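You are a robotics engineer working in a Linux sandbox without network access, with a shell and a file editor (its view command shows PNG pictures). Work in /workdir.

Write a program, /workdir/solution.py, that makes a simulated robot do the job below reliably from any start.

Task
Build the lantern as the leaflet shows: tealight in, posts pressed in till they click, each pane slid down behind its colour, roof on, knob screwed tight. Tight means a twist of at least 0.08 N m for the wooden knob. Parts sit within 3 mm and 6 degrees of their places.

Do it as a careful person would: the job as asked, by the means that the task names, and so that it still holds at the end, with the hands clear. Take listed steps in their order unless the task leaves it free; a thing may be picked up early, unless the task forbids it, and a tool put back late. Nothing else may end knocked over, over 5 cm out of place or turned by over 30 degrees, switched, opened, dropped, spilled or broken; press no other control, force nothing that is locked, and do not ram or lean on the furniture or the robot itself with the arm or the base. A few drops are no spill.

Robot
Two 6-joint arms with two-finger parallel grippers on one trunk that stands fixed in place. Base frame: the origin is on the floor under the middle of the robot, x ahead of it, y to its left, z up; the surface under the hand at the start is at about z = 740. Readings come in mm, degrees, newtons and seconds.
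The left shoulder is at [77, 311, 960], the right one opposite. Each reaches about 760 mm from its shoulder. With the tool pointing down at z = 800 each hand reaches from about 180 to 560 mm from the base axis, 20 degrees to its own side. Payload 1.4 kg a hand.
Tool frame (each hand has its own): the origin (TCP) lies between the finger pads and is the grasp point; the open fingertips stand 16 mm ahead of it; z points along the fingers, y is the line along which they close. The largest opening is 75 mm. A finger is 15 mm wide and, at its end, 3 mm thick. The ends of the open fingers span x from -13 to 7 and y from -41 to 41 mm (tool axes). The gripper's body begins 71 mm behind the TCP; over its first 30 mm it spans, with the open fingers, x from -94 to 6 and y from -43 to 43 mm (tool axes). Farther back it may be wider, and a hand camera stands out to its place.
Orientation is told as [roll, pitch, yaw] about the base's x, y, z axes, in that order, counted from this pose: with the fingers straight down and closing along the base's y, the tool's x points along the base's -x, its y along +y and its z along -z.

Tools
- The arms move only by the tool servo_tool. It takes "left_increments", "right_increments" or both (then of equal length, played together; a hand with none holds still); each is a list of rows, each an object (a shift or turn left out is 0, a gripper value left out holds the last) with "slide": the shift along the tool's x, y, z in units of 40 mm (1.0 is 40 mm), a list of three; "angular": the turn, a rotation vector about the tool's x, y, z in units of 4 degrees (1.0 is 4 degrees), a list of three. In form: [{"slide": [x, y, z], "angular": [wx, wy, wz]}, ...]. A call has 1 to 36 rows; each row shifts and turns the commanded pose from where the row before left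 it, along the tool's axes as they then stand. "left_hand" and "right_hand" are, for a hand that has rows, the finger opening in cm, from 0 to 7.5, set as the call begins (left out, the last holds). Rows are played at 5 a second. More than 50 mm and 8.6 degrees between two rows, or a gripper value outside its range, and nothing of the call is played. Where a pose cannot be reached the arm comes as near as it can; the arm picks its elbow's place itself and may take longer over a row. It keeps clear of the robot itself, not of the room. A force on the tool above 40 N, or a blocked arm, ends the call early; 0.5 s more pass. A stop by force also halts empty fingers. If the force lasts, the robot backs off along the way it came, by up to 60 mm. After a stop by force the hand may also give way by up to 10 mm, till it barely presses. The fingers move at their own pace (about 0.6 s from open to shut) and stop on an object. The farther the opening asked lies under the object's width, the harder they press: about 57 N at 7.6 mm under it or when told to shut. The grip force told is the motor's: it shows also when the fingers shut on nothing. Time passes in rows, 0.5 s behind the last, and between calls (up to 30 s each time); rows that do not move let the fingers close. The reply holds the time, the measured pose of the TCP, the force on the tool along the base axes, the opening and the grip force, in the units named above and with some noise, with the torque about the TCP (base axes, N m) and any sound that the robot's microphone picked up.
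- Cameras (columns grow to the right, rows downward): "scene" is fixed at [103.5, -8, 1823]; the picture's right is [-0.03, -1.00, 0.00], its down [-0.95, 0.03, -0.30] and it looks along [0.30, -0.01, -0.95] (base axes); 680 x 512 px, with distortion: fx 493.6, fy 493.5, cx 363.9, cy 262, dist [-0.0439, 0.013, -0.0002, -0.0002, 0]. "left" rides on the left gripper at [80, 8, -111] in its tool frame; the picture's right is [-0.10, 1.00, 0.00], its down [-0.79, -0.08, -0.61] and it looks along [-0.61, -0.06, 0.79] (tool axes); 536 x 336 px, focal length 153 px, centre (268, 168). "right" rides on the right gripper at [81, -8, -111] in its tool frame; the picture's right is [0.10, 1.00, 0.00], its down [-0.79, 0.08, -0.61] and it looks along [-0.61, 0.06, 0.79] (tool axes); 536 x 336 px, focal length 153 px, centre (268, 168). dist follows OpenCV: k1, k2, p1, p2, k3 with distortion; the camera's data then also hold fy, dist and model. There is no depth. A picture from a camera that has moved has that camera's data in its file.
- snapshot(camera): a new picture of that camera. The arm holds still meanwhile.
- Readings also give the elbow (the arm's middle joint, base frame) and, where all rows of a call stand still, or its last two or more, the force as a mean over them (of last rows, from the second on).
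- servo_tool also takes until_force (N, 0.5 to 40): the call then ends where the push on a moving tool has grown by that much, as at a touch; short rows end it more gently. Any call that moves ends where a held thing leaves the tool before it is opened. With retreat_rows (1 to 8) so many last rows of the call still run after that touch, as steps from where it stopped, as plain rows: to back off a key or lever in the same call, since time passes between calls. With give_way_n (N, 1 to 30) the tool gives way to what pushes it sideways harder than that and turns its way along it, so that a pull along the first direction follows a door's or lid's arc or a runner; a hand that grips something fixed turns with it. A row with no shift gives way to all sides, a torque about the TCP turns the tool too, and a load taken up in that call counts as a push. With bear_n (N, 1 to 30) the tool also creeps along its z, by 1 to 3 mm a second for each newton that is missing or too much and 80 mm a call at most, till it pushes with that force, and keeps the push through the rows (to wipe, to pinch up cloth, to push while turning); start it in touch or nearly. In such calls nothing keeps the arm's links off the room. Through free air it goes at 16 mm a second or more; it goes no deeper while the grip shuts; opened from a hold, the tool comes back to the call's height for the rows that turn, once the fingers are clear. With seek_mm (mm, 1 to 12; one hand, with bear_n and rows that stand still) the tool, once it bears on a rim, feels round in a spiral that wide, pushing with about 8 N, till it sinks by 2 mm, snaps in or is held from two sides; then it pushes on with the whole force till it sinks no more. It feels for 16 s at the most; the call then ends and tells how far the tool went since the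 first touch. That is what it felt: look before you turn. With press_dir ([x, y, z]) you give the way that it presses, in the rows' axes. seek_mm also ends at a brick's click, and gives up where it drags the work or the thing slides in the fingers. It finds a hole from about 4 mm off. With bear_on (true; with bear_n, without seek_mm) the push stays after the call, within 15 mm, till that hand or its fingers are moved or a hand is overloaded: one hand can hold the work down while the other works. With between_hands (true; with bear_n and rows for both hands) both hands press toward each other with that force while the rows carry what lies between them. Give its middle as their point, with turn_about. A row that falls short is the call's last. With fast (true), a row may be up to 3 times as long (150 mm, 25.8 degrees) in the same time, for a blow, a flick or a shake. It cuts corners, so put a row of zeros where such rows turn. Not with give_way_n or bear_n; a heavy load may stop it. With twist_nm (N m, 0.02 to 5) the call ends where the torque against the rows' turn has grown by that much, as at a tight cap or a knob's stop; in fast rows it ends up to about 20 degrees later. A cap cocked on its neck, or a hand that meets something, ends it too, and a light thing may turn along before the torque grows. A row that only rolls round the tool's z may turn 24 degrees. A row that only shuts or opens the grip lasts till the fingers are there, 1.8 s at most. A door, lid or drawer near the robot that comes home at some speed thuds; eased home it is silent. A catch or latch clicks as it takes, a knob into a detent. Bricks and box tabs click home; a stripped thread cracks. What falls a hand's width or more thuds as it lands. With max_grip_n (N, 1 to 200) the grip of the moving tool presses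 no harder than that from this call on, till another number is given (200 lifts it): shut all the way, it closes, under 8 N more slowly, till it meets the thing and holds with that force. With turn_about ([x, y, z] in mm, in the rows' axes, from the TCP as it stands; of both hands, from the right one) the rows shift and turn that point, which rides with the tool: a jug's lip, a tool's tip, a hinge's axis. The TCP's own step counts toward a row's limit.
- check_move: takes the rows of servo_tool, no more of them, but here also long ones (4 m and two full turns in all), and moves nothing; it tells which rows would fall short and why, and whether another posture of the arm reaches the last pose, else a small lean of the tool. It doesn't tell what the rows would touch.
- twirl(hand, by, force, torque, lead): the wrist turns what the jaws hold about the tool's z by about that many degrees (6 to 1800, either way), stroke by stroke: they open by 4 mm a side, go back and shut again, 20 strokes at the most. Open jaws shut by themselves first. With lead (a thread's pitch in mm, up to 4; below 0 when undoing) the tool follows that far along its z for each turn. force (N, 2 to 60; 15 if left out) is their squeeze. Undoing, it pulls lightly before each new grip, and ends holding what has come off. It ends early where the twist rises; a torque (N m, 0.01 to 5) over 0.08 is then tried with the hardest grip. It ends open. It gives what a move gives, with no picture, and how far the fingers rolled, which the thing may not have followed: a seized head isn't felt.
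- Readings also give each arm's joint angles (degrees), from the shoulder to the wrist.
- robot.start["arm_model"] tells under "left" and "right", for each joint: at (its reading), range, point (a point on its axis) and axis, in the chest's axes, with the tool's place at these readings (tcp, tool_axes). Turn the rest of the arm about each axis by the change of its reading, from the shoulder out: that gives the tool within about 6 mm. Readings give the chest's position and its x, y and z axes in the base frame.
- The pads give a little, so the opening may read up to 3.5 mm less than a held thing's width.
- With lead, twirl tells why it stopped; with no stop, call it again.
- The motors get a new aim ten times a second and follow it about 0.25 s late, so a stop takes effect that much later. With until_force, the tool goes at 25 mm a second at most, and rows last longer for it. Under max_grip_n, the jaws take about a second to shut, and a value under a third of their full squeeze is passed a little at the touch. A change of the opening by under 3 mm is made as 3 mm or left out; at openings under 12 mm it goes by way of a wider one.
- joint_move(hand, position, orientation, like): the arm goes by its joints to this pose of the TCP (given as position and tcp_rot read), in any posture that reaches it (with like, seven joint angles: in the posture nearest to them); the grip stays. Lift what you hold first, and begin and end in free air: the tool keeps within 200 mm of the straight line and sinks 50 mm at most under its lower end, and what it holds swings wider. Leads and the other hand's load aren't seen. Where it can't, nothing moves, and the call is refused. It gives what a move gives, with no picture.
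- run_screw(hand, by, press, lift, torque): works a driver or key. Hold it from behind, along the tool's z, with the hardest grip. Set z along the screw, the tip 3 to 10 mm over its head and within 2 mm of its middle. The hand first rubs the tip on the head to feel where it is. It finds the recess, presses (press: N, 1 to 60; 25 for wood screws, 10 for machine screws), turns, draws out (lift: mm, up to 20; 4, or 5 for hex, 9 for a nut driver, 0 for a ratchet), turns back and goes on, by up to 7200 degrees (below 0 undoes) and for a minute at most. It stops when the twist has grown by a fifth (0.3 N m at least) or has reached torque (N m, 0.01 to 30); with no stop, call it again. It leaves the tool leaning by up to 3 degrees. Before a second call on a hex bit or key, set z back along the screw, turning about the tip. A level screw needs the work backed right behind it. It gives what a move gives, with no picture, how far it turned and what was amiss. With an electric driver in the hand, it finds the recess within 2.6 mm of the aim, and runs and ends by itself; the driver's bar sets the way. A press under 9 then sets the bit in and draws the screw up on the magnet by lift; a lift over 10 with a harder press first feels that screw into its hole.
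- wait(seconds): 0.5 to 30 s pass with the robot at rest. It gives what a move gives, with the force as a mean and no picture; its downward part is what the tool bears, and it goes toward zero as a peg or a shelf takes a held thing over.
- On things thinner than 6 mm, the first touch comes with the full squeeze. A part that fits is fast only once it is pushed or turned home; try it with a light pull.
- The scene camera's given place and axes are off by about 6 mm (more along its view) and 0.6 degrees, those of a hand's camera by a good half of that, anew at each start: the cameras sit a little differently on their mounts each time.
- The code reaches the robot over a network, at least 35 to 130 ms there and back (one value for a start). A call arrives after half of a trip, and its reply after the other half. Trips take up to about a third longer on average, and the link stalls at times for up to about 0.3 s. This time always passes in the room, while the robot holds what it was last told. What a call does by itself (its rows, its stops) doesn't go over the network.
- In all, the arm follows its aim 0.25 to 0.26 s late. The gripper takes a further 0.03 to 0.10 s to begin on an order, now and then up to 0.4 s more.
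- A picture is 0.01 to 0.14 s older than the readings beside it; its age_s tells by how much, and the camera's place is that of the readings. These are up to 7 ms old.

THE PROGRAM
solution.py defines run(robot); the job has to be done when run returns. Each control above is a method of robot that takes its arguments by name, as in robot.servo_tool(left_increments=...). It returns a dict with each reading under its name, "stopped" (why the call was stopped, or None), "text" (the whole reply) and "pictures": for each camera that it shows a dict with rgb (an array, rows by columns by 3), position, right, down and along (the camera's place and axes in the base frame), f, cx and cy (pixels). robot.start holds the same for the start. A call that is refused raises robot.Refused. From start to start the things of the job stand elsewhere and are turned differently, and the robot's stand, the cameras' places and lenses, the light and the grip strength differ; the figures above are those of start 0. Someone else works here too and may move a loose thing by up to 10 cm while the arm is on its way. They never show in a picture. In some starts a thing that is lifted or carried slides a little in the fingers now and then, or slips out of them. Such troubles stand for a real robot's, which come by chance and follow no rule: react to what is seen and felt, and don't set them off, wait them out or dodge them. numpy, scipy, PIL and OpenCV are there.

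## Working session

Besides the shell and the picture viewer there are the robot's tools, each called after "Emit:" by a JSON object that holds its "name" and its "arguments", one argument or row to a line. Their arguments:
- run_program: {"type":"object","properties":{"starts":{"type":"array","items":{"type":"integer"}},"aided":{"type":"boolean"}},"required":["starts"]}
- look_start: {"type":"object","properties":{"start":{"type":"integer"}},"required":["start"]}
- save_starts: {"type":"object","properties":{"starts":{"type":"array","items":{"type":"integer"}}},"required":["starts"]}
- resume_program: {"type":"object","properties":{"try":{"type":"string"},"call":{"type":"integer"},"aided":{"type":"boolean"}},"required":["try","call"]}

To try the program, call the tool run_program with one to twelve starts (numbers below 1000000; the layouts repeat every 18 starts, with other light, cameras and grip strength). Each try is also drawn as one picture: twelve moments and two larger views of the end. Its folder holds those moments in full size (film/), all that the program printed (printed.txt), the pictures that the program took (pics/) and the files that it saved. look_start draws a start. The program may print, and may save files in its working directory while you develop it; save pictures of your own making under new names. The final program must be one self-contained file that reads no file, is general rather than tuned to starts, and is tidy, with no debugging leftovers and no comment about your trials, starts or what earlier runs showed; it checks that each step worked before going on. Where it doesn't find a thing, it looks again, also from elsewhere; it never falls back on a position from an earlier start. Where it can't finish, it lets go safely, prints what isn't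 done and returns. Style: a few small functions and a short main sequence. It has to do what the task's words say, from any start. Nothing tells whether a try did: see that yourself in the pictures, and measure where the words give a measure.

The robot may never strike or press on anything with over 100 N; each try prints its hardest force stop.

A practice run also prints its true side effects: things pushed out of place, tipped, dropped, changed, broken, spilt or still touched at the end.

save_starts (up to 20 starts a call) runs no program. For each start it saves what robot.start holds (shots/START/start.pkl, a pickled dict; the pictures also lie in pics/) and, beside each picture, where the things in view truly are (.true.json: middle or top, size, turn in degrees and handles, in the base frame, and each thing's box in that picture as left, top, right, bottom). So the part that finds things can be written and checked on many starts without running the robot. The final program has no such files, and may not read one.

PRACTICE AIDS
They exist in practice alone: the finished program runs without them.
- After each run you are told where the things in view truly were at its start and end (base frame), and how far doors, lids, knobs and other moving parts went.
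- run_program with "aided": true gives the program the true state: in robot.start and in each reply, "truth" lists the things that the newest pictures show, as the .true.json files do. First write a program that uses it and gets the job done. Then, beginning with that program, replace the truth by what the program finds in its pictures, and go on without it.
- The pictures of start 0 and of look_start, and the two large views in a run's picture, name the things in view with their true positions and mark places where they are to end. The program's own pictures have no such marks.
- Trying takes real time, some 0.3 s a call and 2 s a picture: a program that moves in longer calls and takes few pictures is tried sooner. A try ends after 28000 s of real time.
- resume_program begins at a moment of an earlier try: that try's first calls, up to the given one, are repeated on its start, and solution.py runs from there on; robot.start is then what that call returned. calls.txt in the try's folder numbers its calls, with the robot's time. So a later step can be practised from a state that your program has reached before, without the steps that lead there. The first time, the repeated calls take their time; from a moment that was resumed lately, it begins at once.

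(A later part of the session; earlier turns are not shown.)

```bash
cd /workdir/src; wc -l *.py; cat a_geo.py b_vis.py c_kit.py
```

```text
   99 a_geo.py
  185 b_vis.py
  108 c_kit.py
  303 d_arm.py
  171 e_find.py
  265 f_job.py
   46 lv.py
   14 offline.py
   61 plantest.py
    2 sub.py
  120 z_dev.py
 1374 total
"""Builds the lantern: tealight in, posts clicked home, panes behind their colours, roof on, knob screwed tight.

The hands' readings are off by millimetres and degrees, so every picture of a hand's camera is matched against a
model of the kit. That tells where the hand truly is, where the parts lie and how they sit in the fingers.
"""
from dataclasses import dataclass
from functools import lru_cache

import cv2
import numpy as np
from scipy.linalg import block_diag
from scipy.optimize import linear_sum_assignment
from scipy.spatial import ConvexHull
from scipy.spatial.transform import Rotation


class Trouble(Exception):
    """A step did not work out."""


# ------------------------------------------------------------------ geometry (mm, degrees, 4 x 4 poses)

DOWN = np.diag([-1.0, 1.0, -1.0])


def rot(vector):
    return Rotation.from_rotvec(vector, degrees=True).as_matrix()


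def pose(R=np.eye(3), p=(0, 0, 0)):
    T = np.eye(4)
    T[:3, :3], T[:3, 3] = R, p
    return T


def shift(x=0, y=0, z=0):
    return pose(p=(x, y, z))


def spin(degrees):
    return pose(rot([0, 0, degrees]))


def pitch(degrees):
    return pose(rot([0, degrees, 0]))


def nudge(x):
    """The pose for a shift and a rotation vector, or one pose for each row of them."""
    T = np.tile(np.eye(4), x.shape[:-1] + (1, 1))
    T[..., :3, :3], T[..., :3, 3] = rot(x[..., 3:]), x[..., :3]
    return T


def inv(T):
    return pose(T[:3, :3].T, -T[:3, :3].T @ T[:3, 3])


def gap(A, B):
    """Shift and turn from pose A to pose B, along A's axes."""
    D = inv(A) @ B
    return np.r_[D[:3, 3], Rotation.from_matrix(D[:3, :3]).as_rotvec(degrees=True)]


def apply(T, points):
    return np.asarray(points, float) @ T[:3, :3].T + T[:3, 3]


def norm(v):
    return np.linalg.norm(v, axis=-1)


def unit(v):
    return v / (norm(v)[..., None] + 1e-9)


def grid(*axes):
    return np.stack(np.meshgrid(*axes, indexing="ij"), -1).reshape(-1, len(axes)).astype(float)


def variances(*deviations):
    return np.diag(np.square(deviations, dtype=float))


def tool(yaw, lean, p=(0, 0, 0)):
    """Fingers down, leaned forward about the closing line, then turned about the vertical."""
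    return pose(rot([0, 0, yaw]) @ rot([0, -lean, 0]) @ DOWN, p)


def box(centre, size):
    return grid(*[(-.5, .5)] * 3) * size + centre


def lathe(*rings, n=24):
    """Points of a round body, given as (radius, height) pairs."""
    a = np.arange(n) * 2 * np.pi / n
    return np.vstack([np.c_[r * np.cos(a), r * np.sin(a), np.full(n, z)] for r, z in rings])


# ------------------------------------------------------------------ shapes and pictures

# Each material's red, green and blue, and how far its hue and its brightness may stray.
COLOURS = {name: np.array(values) for name, values in dict(
    red=(145, 35, 27, .15, .8), green=(43, 105, 52, .10, .8), blue=(38, 58, 125, .12, .8),
    yellow=(175, 137, 20, .09, .7), slate=(92, 92, 90, .05, .7), inlay=(205, 165, 100, .05, .5),
    wood=(150, 116, 75, .05, .6), walnut=(54, 39, 29, .08, .65), brass=(120, 85, 26, .075, .9),
    copper=(140, 90, 33, .065, .8), wax=(185, 152, 58, .055, .8), finger=(38, 36, 33, .07, .75)).items()}


def edge_samples(hull, step):
    """Along a convex hull's edges: place, step to the next sample and the normals of the two faces."""
    for face, others in enumerate(hull.neighbors):
        for corner, other in enumerate(others):
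            n1, n2 = hull.equations[[face, other], :3]
            if face < other and n1 @ n2 < 0.9999:
                a, b = hull.points[np.delete(hull.simplices[face], corner)]
                n = min(int(np.ceil(norm(b - a) / step - 0.07)), 50)
                yield from (np.concatenate([a + (b - a) * (k + .5) / n, (b - a) / n, n1, n2]) for k in range(n))


class Shape:
    """Convex pieces (points, colour, kind) with samples along their edges.

    A "body" shows its outline and hides what is behind it; a "patch" is flat paint,
    a "line" a thin painted line, and a "block" only hides and stands in the way.
    """

    def __init__(self, *pieces, step=3.0, glassy=False):
        self.solids, drawn, rim = [], [], []
        self.glare = 0.12 if glassy else 0      # glass that is seen more flatly than this only mirrors the room
        for points, colour, kind in pieces:
            solid = kind in ("body", "block")
            hull = ConvexHull(points if solid else np.vstack([points, points + [0, 0, 0.01]]))
            samples = list(edge_samples(hull, step))
            if solid:
                self.solids.append(np.unique(hull.equations.round(4), axis=0))
                rim += [*points, *[s[:3] for s in samples[::2]]]
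            if kind != "block":
                drawn += [np.r_[s, points.mean(0), COLOURS[colour], kind == "line"] for s in samples]
        drawn, self.rim = np.reshape(drawn, (-1, 21)), np.array(rim)
        self.point, self.along, self.n1, self.n2, self.inside = np.split(drawn[:, :15], 5, axis=1)
        self.colour, self.line = drawn[:, 15:20], drawn[:, 20] > 0
        self.middle, self.size = (self.rim.max(0) + self.rim.min(0)) / 2, np.ptp(self.rim, axis=0)

    def hides(self, eye, points):
        """Which points lie behind this shape, seen from the eye (all in the shape's frame)."""
        hidden, end = np.zeros(len(points), bool), 1 - 3 / norm(points - eye)
        for planes in self.solids:
            rate = (points - eye) @ planes[:, :3].T + 1e-9
            t = -(planes[:, :3] @ eye + planes[:, 3] + 0.05) / rate
            hidden |= np.where(rate < 0, t, 0).max(1).clip(0) < np.minimum(np.where(rate > 0, t, 1).min(1), end)
        return hidden

    def distance(self, points, far=60.0):
        """About how near the nearest of the points comes; below 0 it is inside."""
        points = points[(np.abs(points - self.middle) < self.size / 2 + far).all(1)]
        if not len(points):
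            return far
        return min((points @ planes[:, :3].T + planes[:, 3]).max(1).min() for planes in self.solids)


def clearance(a, A, b, B):
    """The gap between shape a at pose A and shape b at pose B."""
    return min(b.distance(apply(inv(B) @ A, a.rim)), a.distance(apply(inv(A) @ B, b.rim)))


def likeness(rgb, colour):
    """1 where a pixel has this material's hue, in light or shade; towards 0 elsewhere."""
    total, wanted = rgb.sum(-1) + 15, colour[..., :3].sum(-1) + 15
    hue = norm((rgb + 5) / total[..., None] - (colour[..., :3] + 5) / wanted[..., None])
    return 1 / (1 + (hue / colour[..., 3]) ** 4 + (np.log(total / wanted) / colour[..., 4]) ** 4)


class View:
    """One picture of a hand's camera: "read" is the camera's pose as told, T its true pose in the kit's frame."""

    def __init__(self, picture, gain=1.0):
        self.rgb = (picture["rgb"] * gain).astype(np.float32)
        self.light = ((self.rgb / 255 + 0.055) / 1.055) ** 2.4
        self.f, self.centre = picture["f"], np.array([picture["cx"], picture["cy"]]) - 0.5
        axes = np.array([picture["right"], picture["down"], picture["along"]]).T
        self.read = pose(Rotation.from_matrix(axes).as_matrix(), picture["position"])
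        self.T, self.blockers, self.maps = self.read, [], {}

    def pixels(self, points):
        return points[..., :2] / np.maximum(points[..., 2:], 1.0) * self.f + self.centre

    def sample(self, image, uv):
        flat = uv.reshape(-1, uv.shape[-2], 2).astype(np.float32)
        out = cv2.remap(image, flat[..., 0], flat[..., 1], cv2.INTER_LINEAR, borderMode=cv2.BORDER_REPLICATE)
        return out.reshape(uv.shape[:-1] + image.shape[2:])

    def like(self, colour):
        """The picture's likeness to a material, a little blurred."""
        if tuple(colour) not in self.maps:
            self.maps[tuple(colour)] = cv2.GaussianBlur(likeness(self.rgb, colour).astype(np.float32), (0, 0), 1)
        return self.maps[tuple(colour)]

    def shows(self, points, but=None):
        """Which points (camera frame) are in the picture and not behind a known thing."""
        uv = self.pixels(points)
        seen = (points[:, 2] > 20) & (uv > 3).all(1) & (uv < np.array(self.rgb.shape[1::-1]) - 4).all(1)
        for owner, shape, T in self.blockers:
            if owner is not but and seen.any():
                back = inv(T)
                seen[seen] = ~shape.hides(back[:3, 3], apply(back, points[seen]))
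        return seen

    def outline(self, shape, T, owner):
        """The shape's visible outline samples at pose T (camera frame): index, inward normal, weight."""
        eye = inv(T)[:3, 3]
        ray = unit(shape.point - eye)
        index = np.flatnonzero(((ray * shape.n1).sum(1) + shape.glare) * ((ray * shape.n2).sum(1) + shape.glare) < 0)
        index = index[self.shows(apply(T, shape.point[index]), owner) & ~shape.hides(eye, shape.point[index])]
        point, along = apply(T, shape.point[index]), shape.along[index] @ T[:3, :3].T
        step = self.pixels(point + along / 2) - self.pixels(point - along / 2)
        normal = unit(step[:, ::-1] * [1, -1])
        inward = self.pixels(point + unit(apply(T, shape.inside[index]) - point)) - self.pixels(point)
        return index, normal * np.sign((normal * inward).sum(1))[:, None], np.minimum(norm(step) / 3, 1)

    def edges(self, uv, normal, colour, line, reach):
        """How far along each normal the piece's edge lies, and how clearly it shows (0 to 1)."""
        s = np.arange(-reach - 2.5, reach + 2.51, 0.5)
        at = uv[:, None] + s[:, None] * normal[:, None]
        light, like = self.sample(self.light, at), likeness(self.sample(self.rgb, at), colour[:, None])
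        level = light[:, 4:-4]
        step = norm(light[:, 6:-2] - light[:, 2:-6])
        ridge = (level - (light[:, 7:-1] + light[:, 1:-7]) / 2).sum(2)
        size = np.where(line[:, None], ridge, step)
        fits = np.where(line[:, None], 1, like[:, 8:] * (1 - 0.8 * like[:, :-8]))
        score = (fits * np.clip(size / (norm(level) + 0.01), 0, 0.5) * np.exp(-.5 * (s[4:-4] / reach) ** 2))[:, 1:-1]
        score *= (size[:, 1:-1] >= size[:, :-2]) & (size[:, 1:-1] >= size[:, 2:])
        k, i = score.argmax(1) + 1, np.arange(len(uv))
        a, b, c = size[i, k - 1], size[i, k], size[i, k + 1]
        offset = s[k + 4] + 0.25 * np.clip((a - c) / np.minimum(a - 2 * b + c, -1e-9), -1, 1)
        return offset, np.clip((score.max(1) - 0.03) / 0.15, 0, 1)


def fit(terms, prior, x, reaches=(4, 3, 2, 1.5, 1.5)):
    """Move parameters x until the outlines lie on the pictures' edges.

    terms(x) lists (view, shape, pose in the camera, owner); prior is the covariance of x.
    One more parameter lets all outlines swell or shrink a little, as blur and shine make them do.
    Returns x, its covariance and the share of the outline that was found.
    """
    known, x = np.linalg.inv(block_diag(prior, 0.3 ** 2)), np.r_[x, 0]
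    for reach in reaches:
        moved = [terms(x[:-1] + 0.01 * e) for e in np.eye(len(prior))]
        rows = [np.zeros((0, len(x) + 3))]
        for n, (view, shape, T, owner) in enumerate(terms(x[:-1])):
            index, normal, weight = view.outline(shape, T, owner)
            if len(index):
                point = shape.point[index]
                uv = view.pixels(apply(T, point))
                offset, clear = view.edges(uv, normal, shape.colour[index], shape.line[index], reach)
                slope = [((view.pixels(apply(m[n][2], point)) - uv) * normal).sum(1) / 0.01 for m in moved]
                filled = ~shape.line[index]
                rows.append(np.c_[offset - x[-1] * filled, clear, weight, np.array(slope).T, filled])
        rows = np.vstack(rows)
        (offset, clear, weight), J, dx = rows[:, :3].T, rows[:, 3:], np.zeros(len(x))
        for scale in (2, 1.5, 1, 1, 1, 1):
            w = clear * weight / (1 + ((offset - J @ dx) / (scale * reach / 4.5)) ** 2) / 0.5 ** 2
            information = J.T @ (J * w[:, None]) + known
            dx = np.linalg.solve(information, J.T @ (w * offset) - known @ x)
        x = x + dx
    found = weight * np.minimum(1.3 * clear, 1) * (np.abs(offset - J @ dx) < 0.8)
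    return x[:-1], np.linalg.inv(information)[:-1, :-1], found.sum() / (weight.sum() + 3)


def search(view, shape, T, candidates, owner):
    """How well each candidate pose (camera frame, turned much like T) has the shape's colours inside its outline."""
    index, normal, weight = view.outline(shape, T, owner)
    keep = np.flatnonzero(~shape.line[index])
    keep = keep[::1 + len(keep) // 150]
    index, normal, weight = index[keep], normal[keep], weight[keep]
    uv = view.pixels(shape.point[index] @ candidates[:, :3, :3].transpose(0, 2, 1) + candidates[:, None, :3, 3])
    score = np.zeros(len(candidates))
    for colour in np.unique(shape.colour[index], axis=0):
        own = (shape.colour[index] == colour).all(1)
        inside, outside = (view.sample(view.like(colour), uv[:, own] + side * normal[own]) for side in (2, -2))
        score += (inside - outside).clip(0) @ weight[own]
    return score / (weight.sum() + 3)


# ------------------------------------------------------------------ the kit and the hand
# The kit's frame stays with the board. Its origin is the middle of the lantern base's top as first seen;
# z is up and x points away from the robot.

TABLE_HEIGHT = 740.0                # about, in the robot's frame
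BOARD_TOP, TABLE_TOP = -20.0, -29.0
SOCKET = 44.15                      # the posts stand at +-SOCKET in x and y
BAR = 57.3                          # the middle of a colour bar
PANE_COLOURS = ("red", "green", "blue", "yellow")
POST_RACK = [(68.0, 135.0 + 60 * k) for k in range(4)]
PANE_RACK = [(55.2, -160.0), (55.2, -270.0), (-45.0, -165.0), (-45.0, -275.0)]

BOARD = Shape((box([0, 0.5, -24.5], [209.7, 800, 9]), "wood", "body"),
              (box([68.2, 226, -13.9], [35.7, 221, 12.2]), "walnut", "body"),
              *[(box([x, y, -12.2], [19.6, 79.5, 15.6]), "walnut", "body") for x, y in PANE_RACK])
# What the hands keep off: the table, the leaflet behind the board and the room beyond the board's left end.
SURROUNDINGS = Shape((box([0, 0, TABLE_TOP - 30], [1400, 1800, 60]), None, "block"),
                     (np.vstack([box([255, 40, TABLE_TOP], [250, 420, 0]), box([340, 40, 240], [80, 420, 0])]), None, "block"),
                     (box([-50, 650, 0], [360, 290, 80]), None, "block"))
TRUNK = Shape((box([0, 0, 1000], [220, 800, 800]), None, "block"))     # in the robot's frame


def base_shape(sides):
    """The slate base; sides names its colour bars counter-clockwise from +x."""
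    pieces = [(box([0, 0, -10], [136, 136, 20]), "slate", "body"), (lathe((22.8, 0.2), n=48), "inlay", "line")]
    for k, colour in enumerate(sides):
        pieces += [(apply(spin(90 * k), box([BAR, 0, 0.2], [16, 60, 0])), colour, "patch"),
                   (apply(spin(90 * k), box([SOCKET, SOCKET, 0.2], [14, 14, 0])), "inlay", "line")]
    return Shape(*pieces)


def ground(points):
    """The height of the base, the board or the table under these points."""
    off = np.abs(points[..., :2])
    return np.select([(off < 68).all(-1), (off < BOARD.size[:2] / 2).all(-1)], [0, BOARD_TOP], TABLE_TOP)


@dataclass
class Kind:
    """How one kind of part looks and is handled; poses are in the part's frame, with z along its axis."""
    shape: Shape
    colour: str
    symmetry: float     # it looks the same after this turn about its axis
    rests: list         # the attitudes in which it may be found
    grips: list         # the tool's poses for holding it, the better ones first
    width: float        # the fingers' opening as they hold it
    opening: float      # and as they come and go
    squeeze: float      # N
    entry: float        # this high above its place it first meets it
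    tilt: float = 2.0   # how far it may lean at rest


def turned(step, end, attitude=np.eye(4)):
    return [spin(a) @ attitude for a in np.arange(0, end, step)]


TEALIGHT = Kind(
    Shape((lathe((19.5, 0), (19.5, 14.9)), "wax", "block"), (lathe((19.3, 15), n=32), "wax", "patch")), "wax", 20,
    [np.eye(4)], [tool(0, 25, (-5, 0, 23)), tool(0, 12, (-2, 0, 23)), tool(0, 35, (-7, 0, 22.4))],
    width=38, opening=62, squeeze=15, entry=5, tilt=12)
POST = Kind(
    Shape((box([0, 0, 50], [16, 16, 100]), "brass", "body"), (box([0, 0, -4], [10, 10, 8]), "brass", "block")), "brass", 90,
    turned(15, 360, pitch(90)), [tool(0, lean, (-2, 0, 88)) for lean in (50, 40, 60)],
    width=15.3, opening=40, squeeze=200, entry=9)
PANES = {colour: Kind(
    Shape((box([0, 0, 49], [3, 78, 98]), colour, "body"), glassy=True), colour, 180,
    turned(15, 360, pitch(90)), [tool(90, lean, (0, max(lean - 50, 0) * 0.8, 89)) for lean in (50, 42, 57, 35, 63)],
    width=2.1, opening=24, squeeze=200, entry=100) for colour in PANE_COLOURS}
ROOF = Kind(
    Shape((box([0, 0, 3.5], [114, 114, 7]), "copper", "body"),
          (np.vstack([box([0, 0, 7], [114, 114, 0]), box([0, 0, 29], [34, 34, 0])]), "copper", "body"),
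          (lathe((14, 29), (14, 47)), "copper", "body"), (lathe((2.5, 47), (2.5, 57), n=8), "copper", "block")), "copper", 90,
    turned(10, 90), [spin(yaw) @ tool(0, 50, (-4, 0, 44)) for yaw in (0, 20, -20, 45)],
    width=28.6, opening=55, squeeze=200, entry=6)
KNOB = Kind(
    Shape((lathe((13, 0), (13, 14)), "walnut", "body"),
          (lathe(*[(13 * np.cos(a), 21 + 13 * np.sin(a)) for a in np.radians(np.arange(-30, 90, 15))]), "walnut", "body")),
    "walnut", 15, [np.eye(4)] + turned(15, 360, pitch(90)),
    [tool(0, 40, (-3, 0, 19.5)), tool(0, 60, (-6, 0, 14)), tool(0, 75, (-6, 0, 12)), tool(0, 88, (-6, 0, 11)),
     tool(0, 90, (-6, 0, 19)) @ spin(180), tool(0, 88, (-12, 0, 13)), tool(0, 90, (-12, 0, 17)) @ spin(180)],
    width=25, opening=39, squeeze=30, entry=3)

# A finger's cross-sections: z, front x, back x, inner y and outer y (beyond half the opening).
FINGER = np.array([[15.5, 5.1, -5.3, 0.1, 3.1], [5, 5.5, -14.8, 0.1, 4.4], [-6, 5.9, -23.7, 0.3, 5.7],
                   [-23, 7.1, -38.1, 1.2, 10.2], [-40, 7, -52.1, 2, 17.9], [-60, 8, -72, 2.5, 24.5],
                   [-71, 8, -92, 2.5, 25]])


def finger_pieces(opening, kind, grow=0.0, sections=FINGER):
    pieces = []
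    for side in (1, -1):
        cuts = [[[x + dx, side * (opening / 2 + y + dy), z + grow] for x, dx, y, dy in (
            (front, grow, inner, -grow), (front, grow, outer, grow), (back, -grow, inner, -grow), (back, -grow, inner, grow + .5))]
            for z, front, back, inner, outer in sections]
        pieces += [(np.array(a + b), "finger", kind) for a, b in zip(cuts, cuts[1:])]
    return pieces


@lru_cache(None)
def hand_shape(opening, camera_side=0):
    """The hand as it hides things from its own camera or, with that camera and its stalk, as it takes up room."""
    body = [box([-44, 0, -86], [104, 100, 42]), box([-45, 0, -180], [76, 76, 160])]
    if camera_side:
        camera = np.array([86.7, 8.7 * camera_side, -119.7])
        body += [apply(pitch(-37.7), box(0, 28)) + camera, np.vstack([box(camera, 14), box([-20, 0, -130], 14)])]
    return Shape(*finger_pieces(opening, "block", 0 if camera_side else 1.5), *[(b, None, "block") for b in body], step=5)
```

```bash
cd /workdir/src; cat d_arm.py e_find.py
```

```text
# ------------------------------------------------------------------ the arms

DETOURS = [(0, 0, 40), (0, 0, 80), (-50, 0, 40), (-50, 0, 100), (0, 50, 50), (-110, 0, 50), (-40, -50, 50), (0, 0, 140)]


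class Kinematics:
    JOINTS = [0, 1, 3, 4, 5, 6]

    def __init__(self, start, side):
        model, chest = start["arm_model"][side], np.array(start["chest position"])
        self.at, self.range, self.point, self.axis = (np.array(model[k], float)[self.JOINTS]
                                                      for k in ("at", "range", "point", "axis"))
        self.point, self.axis = self.point + chest, unit(self.axis)
        self.range[2, 0] = 20       # the arm never straightens its elbow more than this
        self.easy = self.range + [12, -12]
        self.home = pose(Rotation.from_matrix(np.array(model["tool_axes"]).T).as_matrix(), chest + model["tcp"])

    def forward(self, q):
        """The tool's pose, and how it shifts and turns along its own axes for a degree of each joint."""
        T, points, axes = np.eye(4), [], []
        for point, axis, R in zip(self.point, self.axis, rot(self.axis * (q - self.at)[:, None])):
            points.append(apply(T, point))
            axes.append(T[:3, :3] @ axis)
            T = T @ pose(R, point - R @ point)
        T = T @ self.home
        shifts = np.radians(np.cross(axes, T[:3, 3] - np.array(points)))
        return T, np.hstack([shifts @ T[:3, :3], np.array(axes) @ T[:3, :3]]).T

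    def solve(self, goal, q):
        """Joint angles for a pose and the degrees left to the nearest limit (below 0: out of reach)."""
        scale = np.array([1, 1, 1, 4, 4, 4.0])
        for _ in range(20):
            T, J = self.forward(q)
            error, J = gap(T, goal) * scale, J * scale[:, None]
            if norm(error) < 0.1:
                return q, min((q - self.range[:, 0]).min(), (self.range[:, 1] - q).min())
            step = np.linalg.solve(J.T @ J + 0.05 * np.eye(6), J.T @ error)
            q = np.clip(q + step * min(1, 30 / np.abs(step).max()), *self.range.T)
        return q, -norm(error)


class Drift:
    """Learns how the true tool pose differs from its reading: joint offsets, a misplaced kit and a smooth rest."""

    def __init__(self):
        self.seen = []

    @staticmethod
    def causes(T, J):
        R, kit = T[:3, :3], np.zeros((6, 6))
        kit[:3, :3], kit[3:, 3:] = R.T, R.T
        kit[:3, 3:] = R.T @ np.radians(np.cross(np.eye(3), T[:3, 3])).T
        return np.hstack([J * [1, 1, 1.2, 2, 2, 3], kit * [12, 12, 5, .3, .3, 3], np.diag([1.5, 1.5, 1.5, .5, .5, .5])])

    @staticmethod
    def covariance(q1, causes1, q2, causes2):
        near = np.exp(-.5 * (norm(q1[:, None] - q2) / 30) ** 2)
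        return causes1 @ causes2.T + np.kron(near, variances(1, 1, 1, .2, .2, .2))

    def add(self, q, causes, error, spread):
        self.seen = self.seen[:4] + self.seen[4:][-45:] + [(q, causes, error, spread)]
        q, causes, error, spread = zip(*self.seen)
        self.q, self.all_causes = np.array(q), np.vstack(causes)
        play = np.r_[np.full(len(q) - 1, 0.4), 0.15] ** 2
        noise = block_diag(*spread) + np.kron(np.diag(play), variances(1, 1, 1, .25, .25, .25))
        self.inverse = np.linalg.inv(self.covariance(self.q, self.all_causes, self.q, self.all_causes) + noise)
        self.weights = self.inverse @ np.concatenate(error)

    def predict(self, q, causes):
        own = self.covariance(q[None], causes, q[None], causes)
        if not self.seen:
            return np.zeros(6), own
        cross = self.covariance(q[None], causes, self.q, self.all_causes)
        return cross @ self.weights, own - cross @ self.inverse @ cross.T


class Arm:
    """One arm and its camera. Poses given to it are true poses in the kit's frame."""

    def __init__(self, robot, side, bench):
        self.robot, self.side, self.bench = robot, side, bench
        self.sign = 1 if side == "left" else -1
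        self.kin, self.drift = Kinematics(robot.start, side), Drift()
        self.clicked = False
        self.note(robot.start)
        self.command, self.opening, self.gains = self.reading, 75, []
        self.mount = self.given_mount = inv(self.reading) @ View(robot.start["pictures"][side]).read

    def note(self, reply):
        turn = Rotation.from_euler("xyz", reply[self.side + "_tcp_rot"], degrees=True).as_matrix()
        self.reading = pose(turn @ DOWN, reply[self.side + "_position"])
        self.q = np.array(reply[self.side + "_joint angles"])[Kinematics.JOINTS]
        self.width, self.reply = reply[self.side + "_grip_width"], reply
        self.clicked |= "snap" in reply.get("text", "")

    def estimate(self, reading, q):
        """The reading in the kit's frame, what may set the tool off it, and by how much (mean and covariance)."""
        T = inv(self.bench.frame) @ reading
        causes = Drift.causes(T, self.kin.forward(q)[1])
        return (T, causes) + self.drift.predict(q, causes)

    def truly(self, reading, q):
        T, _, error, _ = self.estimate(reading, q)
        return T @ nudge(error)

    @property
    def T(self):
        return self.truly(self.reading, self.q)

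    @property
    def lag(self):
        """How far the tool stays above its aim: friction, and whatever it bears on."""
        return self.reading[2, 3] - self.command[2, 3]

    @property
    def other(self):
        return self.bench.right if self is self.bench.left else self.bench.left

    def aim(self, goal):
        """The reading at which the tool truly is at the goal, its joint angles and their margin."""
        reading, q = self.bench.frame @ goal, self.kin.at
        for _ in range(3):
            q, margin = self.kin.solve(reading, q)
            if margin < -60:
                break
            reading = self.bench.frame @ goal @ inv(nudge(self.estimate(reading, q)[2]))
        return reading, q, margin

    def room(self, T, opening, but=None, load=None):
        """How far the hand at pose T, and its load, stay from everything else."""
        own = [(hand_shape(round(opening), self.sign), T)] + ([(load.shape, T @ load.local)] if load else [])
        things = [(SURROUNDINGS, np.eye(4)), (TRUNK, inv(self.bench.frame))]
        things += [(p.shape, p.T) for p in self.bench.known() if p not in (but, load)]
        other = hand_shape(round(self.other.width), -self.sign), self.other.T
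        return min(min(clearance(*mine, *other) - 25, *[clearance(*mine, *thing) for thing in things]) for mine in own)

    def effort(self, goals, opening, but=None, slack=0):
        """How awkward these poses are, from want of room or of reach; infinite where they cannot be had."""
        room = margin = 30
        for goal in goals:
            room = min(room, self.room(goal, opening, but) + slack)
            margin = min(margin, self.aim(goal)[2] + slack) if room > -1 else 0
            if margin < 2:
                return np.inf
        return 6 * np.exp(-room / 2.5) + 15 / margin

    def play(self, waypoints, step=30.0, turn=7.0, rest=0, **options):
        """Run the commanded pose through the waypoints (readings) in straight pieces."""
        path = [self.command]
        for goal in waypoints:
            start, d = path[-1], gap(path[-1], goal)
            n = int(np.ceil(max(norm(d[:3]) / step, norm(d[3:]) / turn, 1e-3)))
            path += [start @ nudge(d * (k + 1) / n) for k in range(n)]
        path += [path[-1]] * rest
        options[self.side + "_hand"] = self.opening / 10
        for k in range(0, len(path) - 1, 36):
            part = path[k:k + 37]
            rows = [{"slide": (d[:3] / 40).tolist(), "angular": (d[3:] / 4).tolist()} for d in map(gap, part, part[1:])]
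            reply = self.robot.servo_tool(**{self.side + "_increments": rows}, **options)
            self.note(reply)
            self.other.note(reply)
            short = "out of reach" in reply["text"]
            self.command = self.reading if short or reply["stopped"] else part[-1]
            if short or reply["stopped"] and "twist_nm" not in options:
                raise Trouble(f"the {self.side} arm " + ("cannot reach its aim" if short else "met something"))

    def line(self, *goals, **options):
        self.play([self.aim(goal)[0] for goal in goals], **options)

    def swing(self, q):
        """Go by the joints, so that every pose on the way is within reach."""
        steps = np.linspace(self.q, q, int(np.abs(q - self.q).max() / 6) + 2)[1:]
        self.play([self.kin.forward(s)[0] for s in steps], step=45, turn=8.4)

    def scout(self, stops):
        """Along a way through these joint angles: the stretch, the pose and the share of the wanted room that it lacks."""
        load = next((p for p in self.bench.parts if p.carrier is self), None)
        stretch, steps = zip(*[(k + 1, q) for k, (a, b) in enumerate(zip(stops, stops[1:]))
                               for q in np.linspace(a, b, int(np.abs(b - a).max() / 3) + 2)])
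        path = np.array([self.truly(self.kin.forward(q)[0], q) for q in steps])
        room = np.array([self.room(T, max(self.opening, self.width), load=load) for T in path])
        wanted = np.minimum(*[room[k] - 2 + 0.2 * norm(path[:, :3, 3] - path[k, :3, 3]) for k in (0, -1)]).clip(max=20)
        return stops, stretch, path, ((wanted - room) / wanted.clip(5)).clip(0)

    def travel(self, goal):
        """Go to the goal directly or, where things stand in the way, over and round them."""
        _, end, margin = self.aim(goal)
        stops, stretch, path, lack = self.scout([self.q, end])
        for _ in range(3):
            ways, k = [(stops, stretch, path, lack)], lack.argmax()
            for x, y, z in DETOURS:
                if ways[-1][-1].max() > 0.1:
                    via = np.clip(self.aim(shift(x, y * self.sign, z) @ path[k])[1], *self.kin.easy.T)
                    ways.append(self.scout(stops[:stretch[k]] + [via] + stops[stretch[k]:]))
            stops, stretch, path, lack = min(ways, key=lambda way: norm(way[-1].clip(0.1) - 0.1))
        if margin < 0 or lack.max() > 0.6:
            raise Trouble(f"the {self.side} arm finds no free way")
        for q in stops[1:]:
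            self.swing(q)

    def settle(self, goal, within=0.7):
        """Trim the command until friction no longer keeps the tool off the goal."""
        for _ in range(3):
            error = gap(self.T, goal)
            if norm(error[:3]) > within or norm(error[3:]) > within:
                self.play([self.command @ nudge(0.7 * error)])

    def fingers(self, opening, **options):
        self.opening = opening
        self.play([], rest=5, **options)

    def snapshot(self):
        view = View(self.robot.snapshot(camera=self.side)["pictures"][self.side], np.median(self.gains or [1], axis=0))
        self.reading = view.read @ inv(self.given_mount)
        return view

    def find_fingers(self, views):
        """The camera sits a little off its given place: measure by how much from the fingers' outline."""
        fingers, given = Shape(*finger_pieces(self.width, "body", sections=FINGER[:5]), step=2), inv(self.given_mount)
        tries = grid(*[np.arange(-8, 8.1, 1.6)] * 2, np.arange(-18, 18.1, 3), [0], [0], [0])
        x = tries[sum(search(view, fingers, given, nudge(tries) @ given, self) for view in views).argmax(), :3]
        x, _, found = fit(lambda x: [(view, fingers, shift(*x) @ given, self) for view in views], variances(3, 3, 6), x)
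        self.mount = self.given_mount @ shift(*-x)
        return found > 0.25

    def furnish(self, view, camera):
        """Give a picture its camera's pose, and tell it what may hide things in it."""
        view.T, hands = camera, {self: inv(self.mount), self.other: inv(camera) @ self.other.T}
        view.blockers = [(arm, hand_shape(round(arm.width)), T) for arm, T in hands.items()]
        view.blockers += [(p, p.shape, hands[p.carrier] @ p.local if p.carrier in hands else inv(camera) @ p.T)
                          for p in self.bench.known()]

    def locate(self, view):
        """Find where the camera and the lantern's base stand from the kit's edges, and learn from it."""
        T, causes, error, spread = self.estimate(self.reading, self.q)
        board, base, x = self.bench.board, self.bench.base, np.zeros(9)
        prior = block_diag(4 * spread + variances(1, 1, 1, .3, .3, .3), base.spread)

        def camera(x):
            return T @ nudge(error + x[:6]) @ self.mount

        def base_pose(x):
            return base.T @ shift(x[6], x[7]) @ spin(x[8])

        def terms(x):
            return [(view, BOARD, inv(camera(x)), board), (view, base.shape, inv(camera(x)) @ base_pose(x), base)]

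        self.furnish(view, camera(x))
        if np.trace(spread[3:, 3:]) > 1:
            turns = nudge(grid([0], [0], [0], *[np.arange(-7, 7.1)] * 2, np.arange(-6, 6.1, 2)))
            best = turns[sum(search(view, shape, P, turns @ P, owner) for _, shape, P, owner in terms(x)).argmax()]
            x[:6] = gap(T, camera(x) @ inv(best) @ inv(self.mount)) - error
            x = fit(terms, prior, x, (7, 6, 5, 4))[0]
            self.furnish(view, camera(x))
        x, spread, view.found = fit(terms, prior, x)
        if view.found > 0.35:
            self.drift.add(self.q, causes, error + x[:6], spread[:6, :6])
            base.local, base.spread = base_pose(x), spread[6:, 6:] + variances(.3, .3, .2)
        self.furnish(view, self.T @ self.mount)
        return view

    def balance(self, view):
        """The board's wood tells this camera's colour cast and brightness."""
        wood = apply(inv(view.T), grid(np.arange(-90, 91, 15), np.arange(-390, 391, 15), [BOARD_TOP]))
        wood = view.pixels(wood[view.shows(wood)])
        if len(wood) > 60 and view.found > 0.35:
            gain = COLOURS["wood"][:3] / np.median(view.sample(view.rgb, wood), 0)
            self.gains.append(gain * np.median(self.gains or [1], axis=0))

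    def look(self):
        view = self.locate(self.snapshot())
        self.balance(view)
        return view


class Part:
    """A thing that rides with its carrier (the base or a hand) or stands by itself; its pose is None till it is found."""

    def __init__(self, name, shape, T=None, kind=None, home=None):
        self.name, self.shape, self.kind, self.home = name, shape, kind, home
        self.carrier, self.local, self.spread = None, T, variances(1, 1, 1, 1, 1, 1)
        self.source = self.grip = None      # where and how it was last taken

    @property
    def T(self):
        return self.carrier.T @ self.local if self.carrier else self.local

    def put(self, T, carrier=None):
        self.carrier, self.local = carrier, inv(carrier.T) @ T if carrier else T


class Bench:
    """The two arms and what is known of the kit."""

    def __init__(self, robot):
        self.frame, self.parts = np.eye(4), []
        self.board, self.base = Part("board", BOARD, np.eye(4)), None
        self.left, self.right = Arm(robot, "left", self), Arm(robot, "right", self)

    def known(self):
        return [part for part in [self.board, self.base] + self.parts if part.local is not None]


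# ------------------------------------------------------------------ finding things

SURE = 0.4      # a thing is there when this share of its outline shows
DRAWS = np.random.default_rng(0).normal(size=(800, 6)) * np.linspace(0, 2, 800)[:, None]


def base_in(view):
    """The base's frame and its bar colours, from four patches that lie round a square of the right size."""
    spots = []
    for colour in PANE_COLOURS:
        _, _, stats, middles = cv2.connectedComponentsWithStats((view.like(COLOURS[colour]) > 0.3).astype(np.uint8))
        middles = middles[1:][stats[1:, cv2.CC_STAT_AREA] >= 8][:20]
        rays = np.c_[(middles - view.centre) / view.f, np.ones(len(middles))] @ view.read[:3, :3].T
        spots.append(view.read[:3, 3] + rays * (TABLE_HEIGHT - TABLE_TOP - view.read[2, 3]) / np.minimum(rays[:, 2:], -1e-3))
    if min(map(len, spots)) == 0:
        return None
    picks = grid(*[range(len(s)) for s in spots]).astype(int)
    points = np.stack([s[picks[:, k]] for k, s in enumerate(spots)], 1)
    spokes = (points - points.mean(1, keepdims=True)) @ [1, 1j, 0]
    yaw = np.angle((spokes ** 4).sum(1)) / 4
    side = np.round((np.angle(spokes) - yaw[:, None]) / (np.pi / 2)).astype(int) % 4
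    error = np.abs(spokes - BAR * np.exp(1j * (yaw[:, None] + side * np.pi / 2))).max(1)
    error[(np.sort(side) != np.arange(4)).any(1)] = np.inf
    k = error.argmin()
    if error[k] > 14:
        return None
    return shift(*points[k].mean(0)) @ spin(np.degrees(yaw[k])), [PANE_COLOURS[i] for i in np.argsort(side[k])]


def match(views, part, T, spread, frame=None):
    """The pose near T in which the part fits the pictures best: (share of its outline found, pose, covariance).

    Shifts and turns count along the axes of the frame, by default level ones through the part's middle.
    """
    frame = shift(*apply(T, part.shape.middle)) if frame is None else frame
    tries = DRAWS @ np.linalg.cholesky(spread).T

    def moved(x):
        return frame @ nudge(x) @ inv(frame) @ T

    def terms(x):
        return [(view, part.shape, inv(view.T) @ moved(x), part) for view in views]

    score = sum(search(view, part.shape, P, inv(view.T) @ moved(tries), part) for view, _, P, _ in terms(tries[0]))
    near, best = (fit(terms, spread, tries[k]) for k in (0, score.argmax()))
    x, spread, found = best if best[2] > near[2] + 0.05 else near
    return found, moved(x), spread


def recheck(views, part, T, narrow, wide, frame=None):
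    """Like match, but stay close to T unless the pictures clearly show the part elsewhere."""
    kept, moved = (match(views, part, T, spread, frame) for spread in (narrow, wide))
    return moved if moved[0] > kept[0] + 0.1 else kept


def resting(part, attitude, place):
    """The part's pose when it lies in this attitude with its middle over the place."""
    x, y, _ = place - apply(attitude, part.shape.middle)
    return shift(x, y, ground(place) - apply(attitude, part.shape.rim)[:, 2].min()) @ attitude


def spot(view, part, likely):
    """Search a whole picture for a loose part: patches of its colour first, then its outline in every attitude."""
    xs, ys, size = np.arange(-220, 141, 5), np.arange(-600, 601, 5), np.median(part.shape.size)
    places = grid(xs, ys, [0])
    places[:, 2] = ground(places) + 12
    points = apply(inv(view.T), places)
    like = view.sample(view.like(COLOURS[part.kind.colour]), view.pixels(points))
    like *= view.shows(points, part) & (norm(points) < 400)
    narrow, wide = (cv2.GaussianBlur(like.reshape(len(xs), -1), (0, 0), size / k).ravel() for k in (20, 6))
    patches, guesses = narrow - wide, []
    offsets = nudge(grid(*[np.linspace(-1, 1, 13) * (10 + size / 6)] * 2, *[[0]] * 4))
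    for _ in range(5):
        place = places[patches.argmax()]
        patches[norm(places - place) < size] = -1
        for attitude in part.kind.rests:
            tries = offsets @ resting(part, attitude, place)
            score = search(view, part.shape, inv(view.T) @ tries[len(tries) // 2], inv(view.T) @ tries, part)
            guesses.append((score.max(), tries[score.argmax()]))
    guesses.sort(key=lambda guess: -guess[0])
    spread = variances(4, 4, 2, part.kind.tilt, part.kind.tilt, 6)
    found, T, spread = max([match([view], part, T, spread) for T in likely + [T for _, T in guesses[:6]]], key=lambda m: m[0])
    if found > SURE:
        part.put(T)
        part.spread = spread
    return found > SURE


def edge_on(view, part):
    """A pane that is seen from its edge tells next to nothing of where it is."""
    return abs(unit(apply(inv(part.T), view.T[:3, 3]) - part.shape.middle)[0]) < 2 * part.shape.glare


def confirm(view, part):
    """May a part still be about where it was? If so, take over what the picture adds."""
    if edge_on(view, part):
        return True
    spread = part.spread + variances(1, 1, .7, .5, .5, .5)
    found, T, spread = recheck([view], part, part.T, spread, 16 * spread)
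    if found > SURE:
        part.put(T, part.carrier)
        part.spread = spread
    return found > SURE


def look_at(arm, point, distance, yaw=0):
    """Take a picture that shows the point clear of the fingers, from about this distance and direction."""
    choices = []
    for turn, lean in grid(np.arange(-90, 91, 30), (10, 25, 40, 55)):
        camera = tool(turn, lean) @ arm.mount
        goal = tool(turn, lean, point - apply(camera, unit(np.array([0, -0.3, 1])) * distance))
        choices.append((arm.effort([goal], arm.width) + abs(turn - yaw) / 60 + lean / 30, goal))
    arm.travel(min(choices, key=lambda choice: choice[0])[1])
    return arm.look()


def find(arm, part):
    """Look for a part from one place after another, and then once more from close by."""
    likely = [T for T in (part.T, part.source) if T is not None]
    places = [apply(T, part.shape.middle) for T in likely]
    places += [np.array([x, y * arm.sign, BOARD_TOP]) for x, y in ((10, 340), (0, 440), (-20, 220), (-100, 330), (0, 40))]
    for k, place in enumerate(places * 2):
        part.put(None)
        yaw = 0 if k < len(places) else -45 * arm.sign
        if spot(look_at(arm, place, 270, yaw), part, likely):
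            if spot(look_at(arm, apply(part.T, part.shape.middle), 140 + part.shape.size.max() / 2, yaw), part, [part.T]):
                return
    part.put(None)
    raise Trouble(f"the {part.name} is nowhere to be seen")


def survey(robot):
    """Find the base, get to know the hands' cameras and see which pane stands in which rack."""
    bench = Bench(robot)
    arms, views = (bench.right, bench.left), {}
    for k, (yaw, x, y) in enumerate(((-30, 380, 220), (-10, 400, 130), (-40, 340, 150), (0, 330, 200), (-20, 430, 170))):
        for arm in arms:
            arm.swing(arm.aim(tool(yaw * arm.sign, 25, (x, y * arm.sign, 950)))[1])
            views.setdefault(arm, [View(robot.start["pictures"][arm.side])]).append(arm.snapshot())
        seen = [base for arm in arms for view in views[arm][1:] if (base := base_in(view))]
        if k > 0 and seen and all([arm.find_fingers(views[arm]) for arm in arms]):
            break
    if not seen:
        raise Trouble("the lantern's base is nowhere to be seen")
    bench.frame, sides = seen[-1]
    bench.base = Part("base", base_shape(sides), np.eye(4))
    bench.base.spread = variances(1, 1, 1)

    corners = [(1, -1), (1, 1), (-1, -1), (-1, 1)]
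    posts = [Part("post", POST.shape, shift(x, y, -8), POST, shift(i * SOCKET, j * SOCKET, -1))
             for (x, y), (i, j) in zip(POST_RACK, corners)]
    slots = [shift(x, y, BOARD_TOP) @ pitch(2.7) for x, y in PANE_RACK]
    panes = [Part(colour + " pane", PANES[colour].shape, slot, PANES[colour], spin(90 * k) @ shift(SOCKET))
             for k, (colour, slot) in enumerate(zip(sides, slots))]
    bench.parts = [Part("tealight", TEALIGHT.shape, None, TEALIGHT, shift(z=-5)), *posts, *panes,
                   Part("roof", ROOF.shape, None, ROOF, shift(z=94)), Part("knob", KNOB.shape, None, KNOB, shift(z=141))]

    for arm in arms[::-1]:
        views = []
        for yaw, lean, x, y, z in ((-25, 10, -100, 150, 220), (-50, 35, -40, 140, 170), (10, 30, -70, 200, 190)):
            arm.swing(arm.aim(tool(yaw * arm.sign, lean, (x, y * arm.sign, z)))[1])
            views.append(arm.look())
        if not arm.drift.seen:
            raise Trouble("the board cannot be made out")
    scores = [[sum(search(view, pane.shape, inv(view.T) @ owner.T, inv(view.T) @ owner.T[None], owner)[0] for view in views)
               for owner in panes] for pane in panes]
    for pane, k in zip(panes, linear_sum_assignment(scores, maximize=True)[1]):
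        pane.put(slots[k])
    return bench
```

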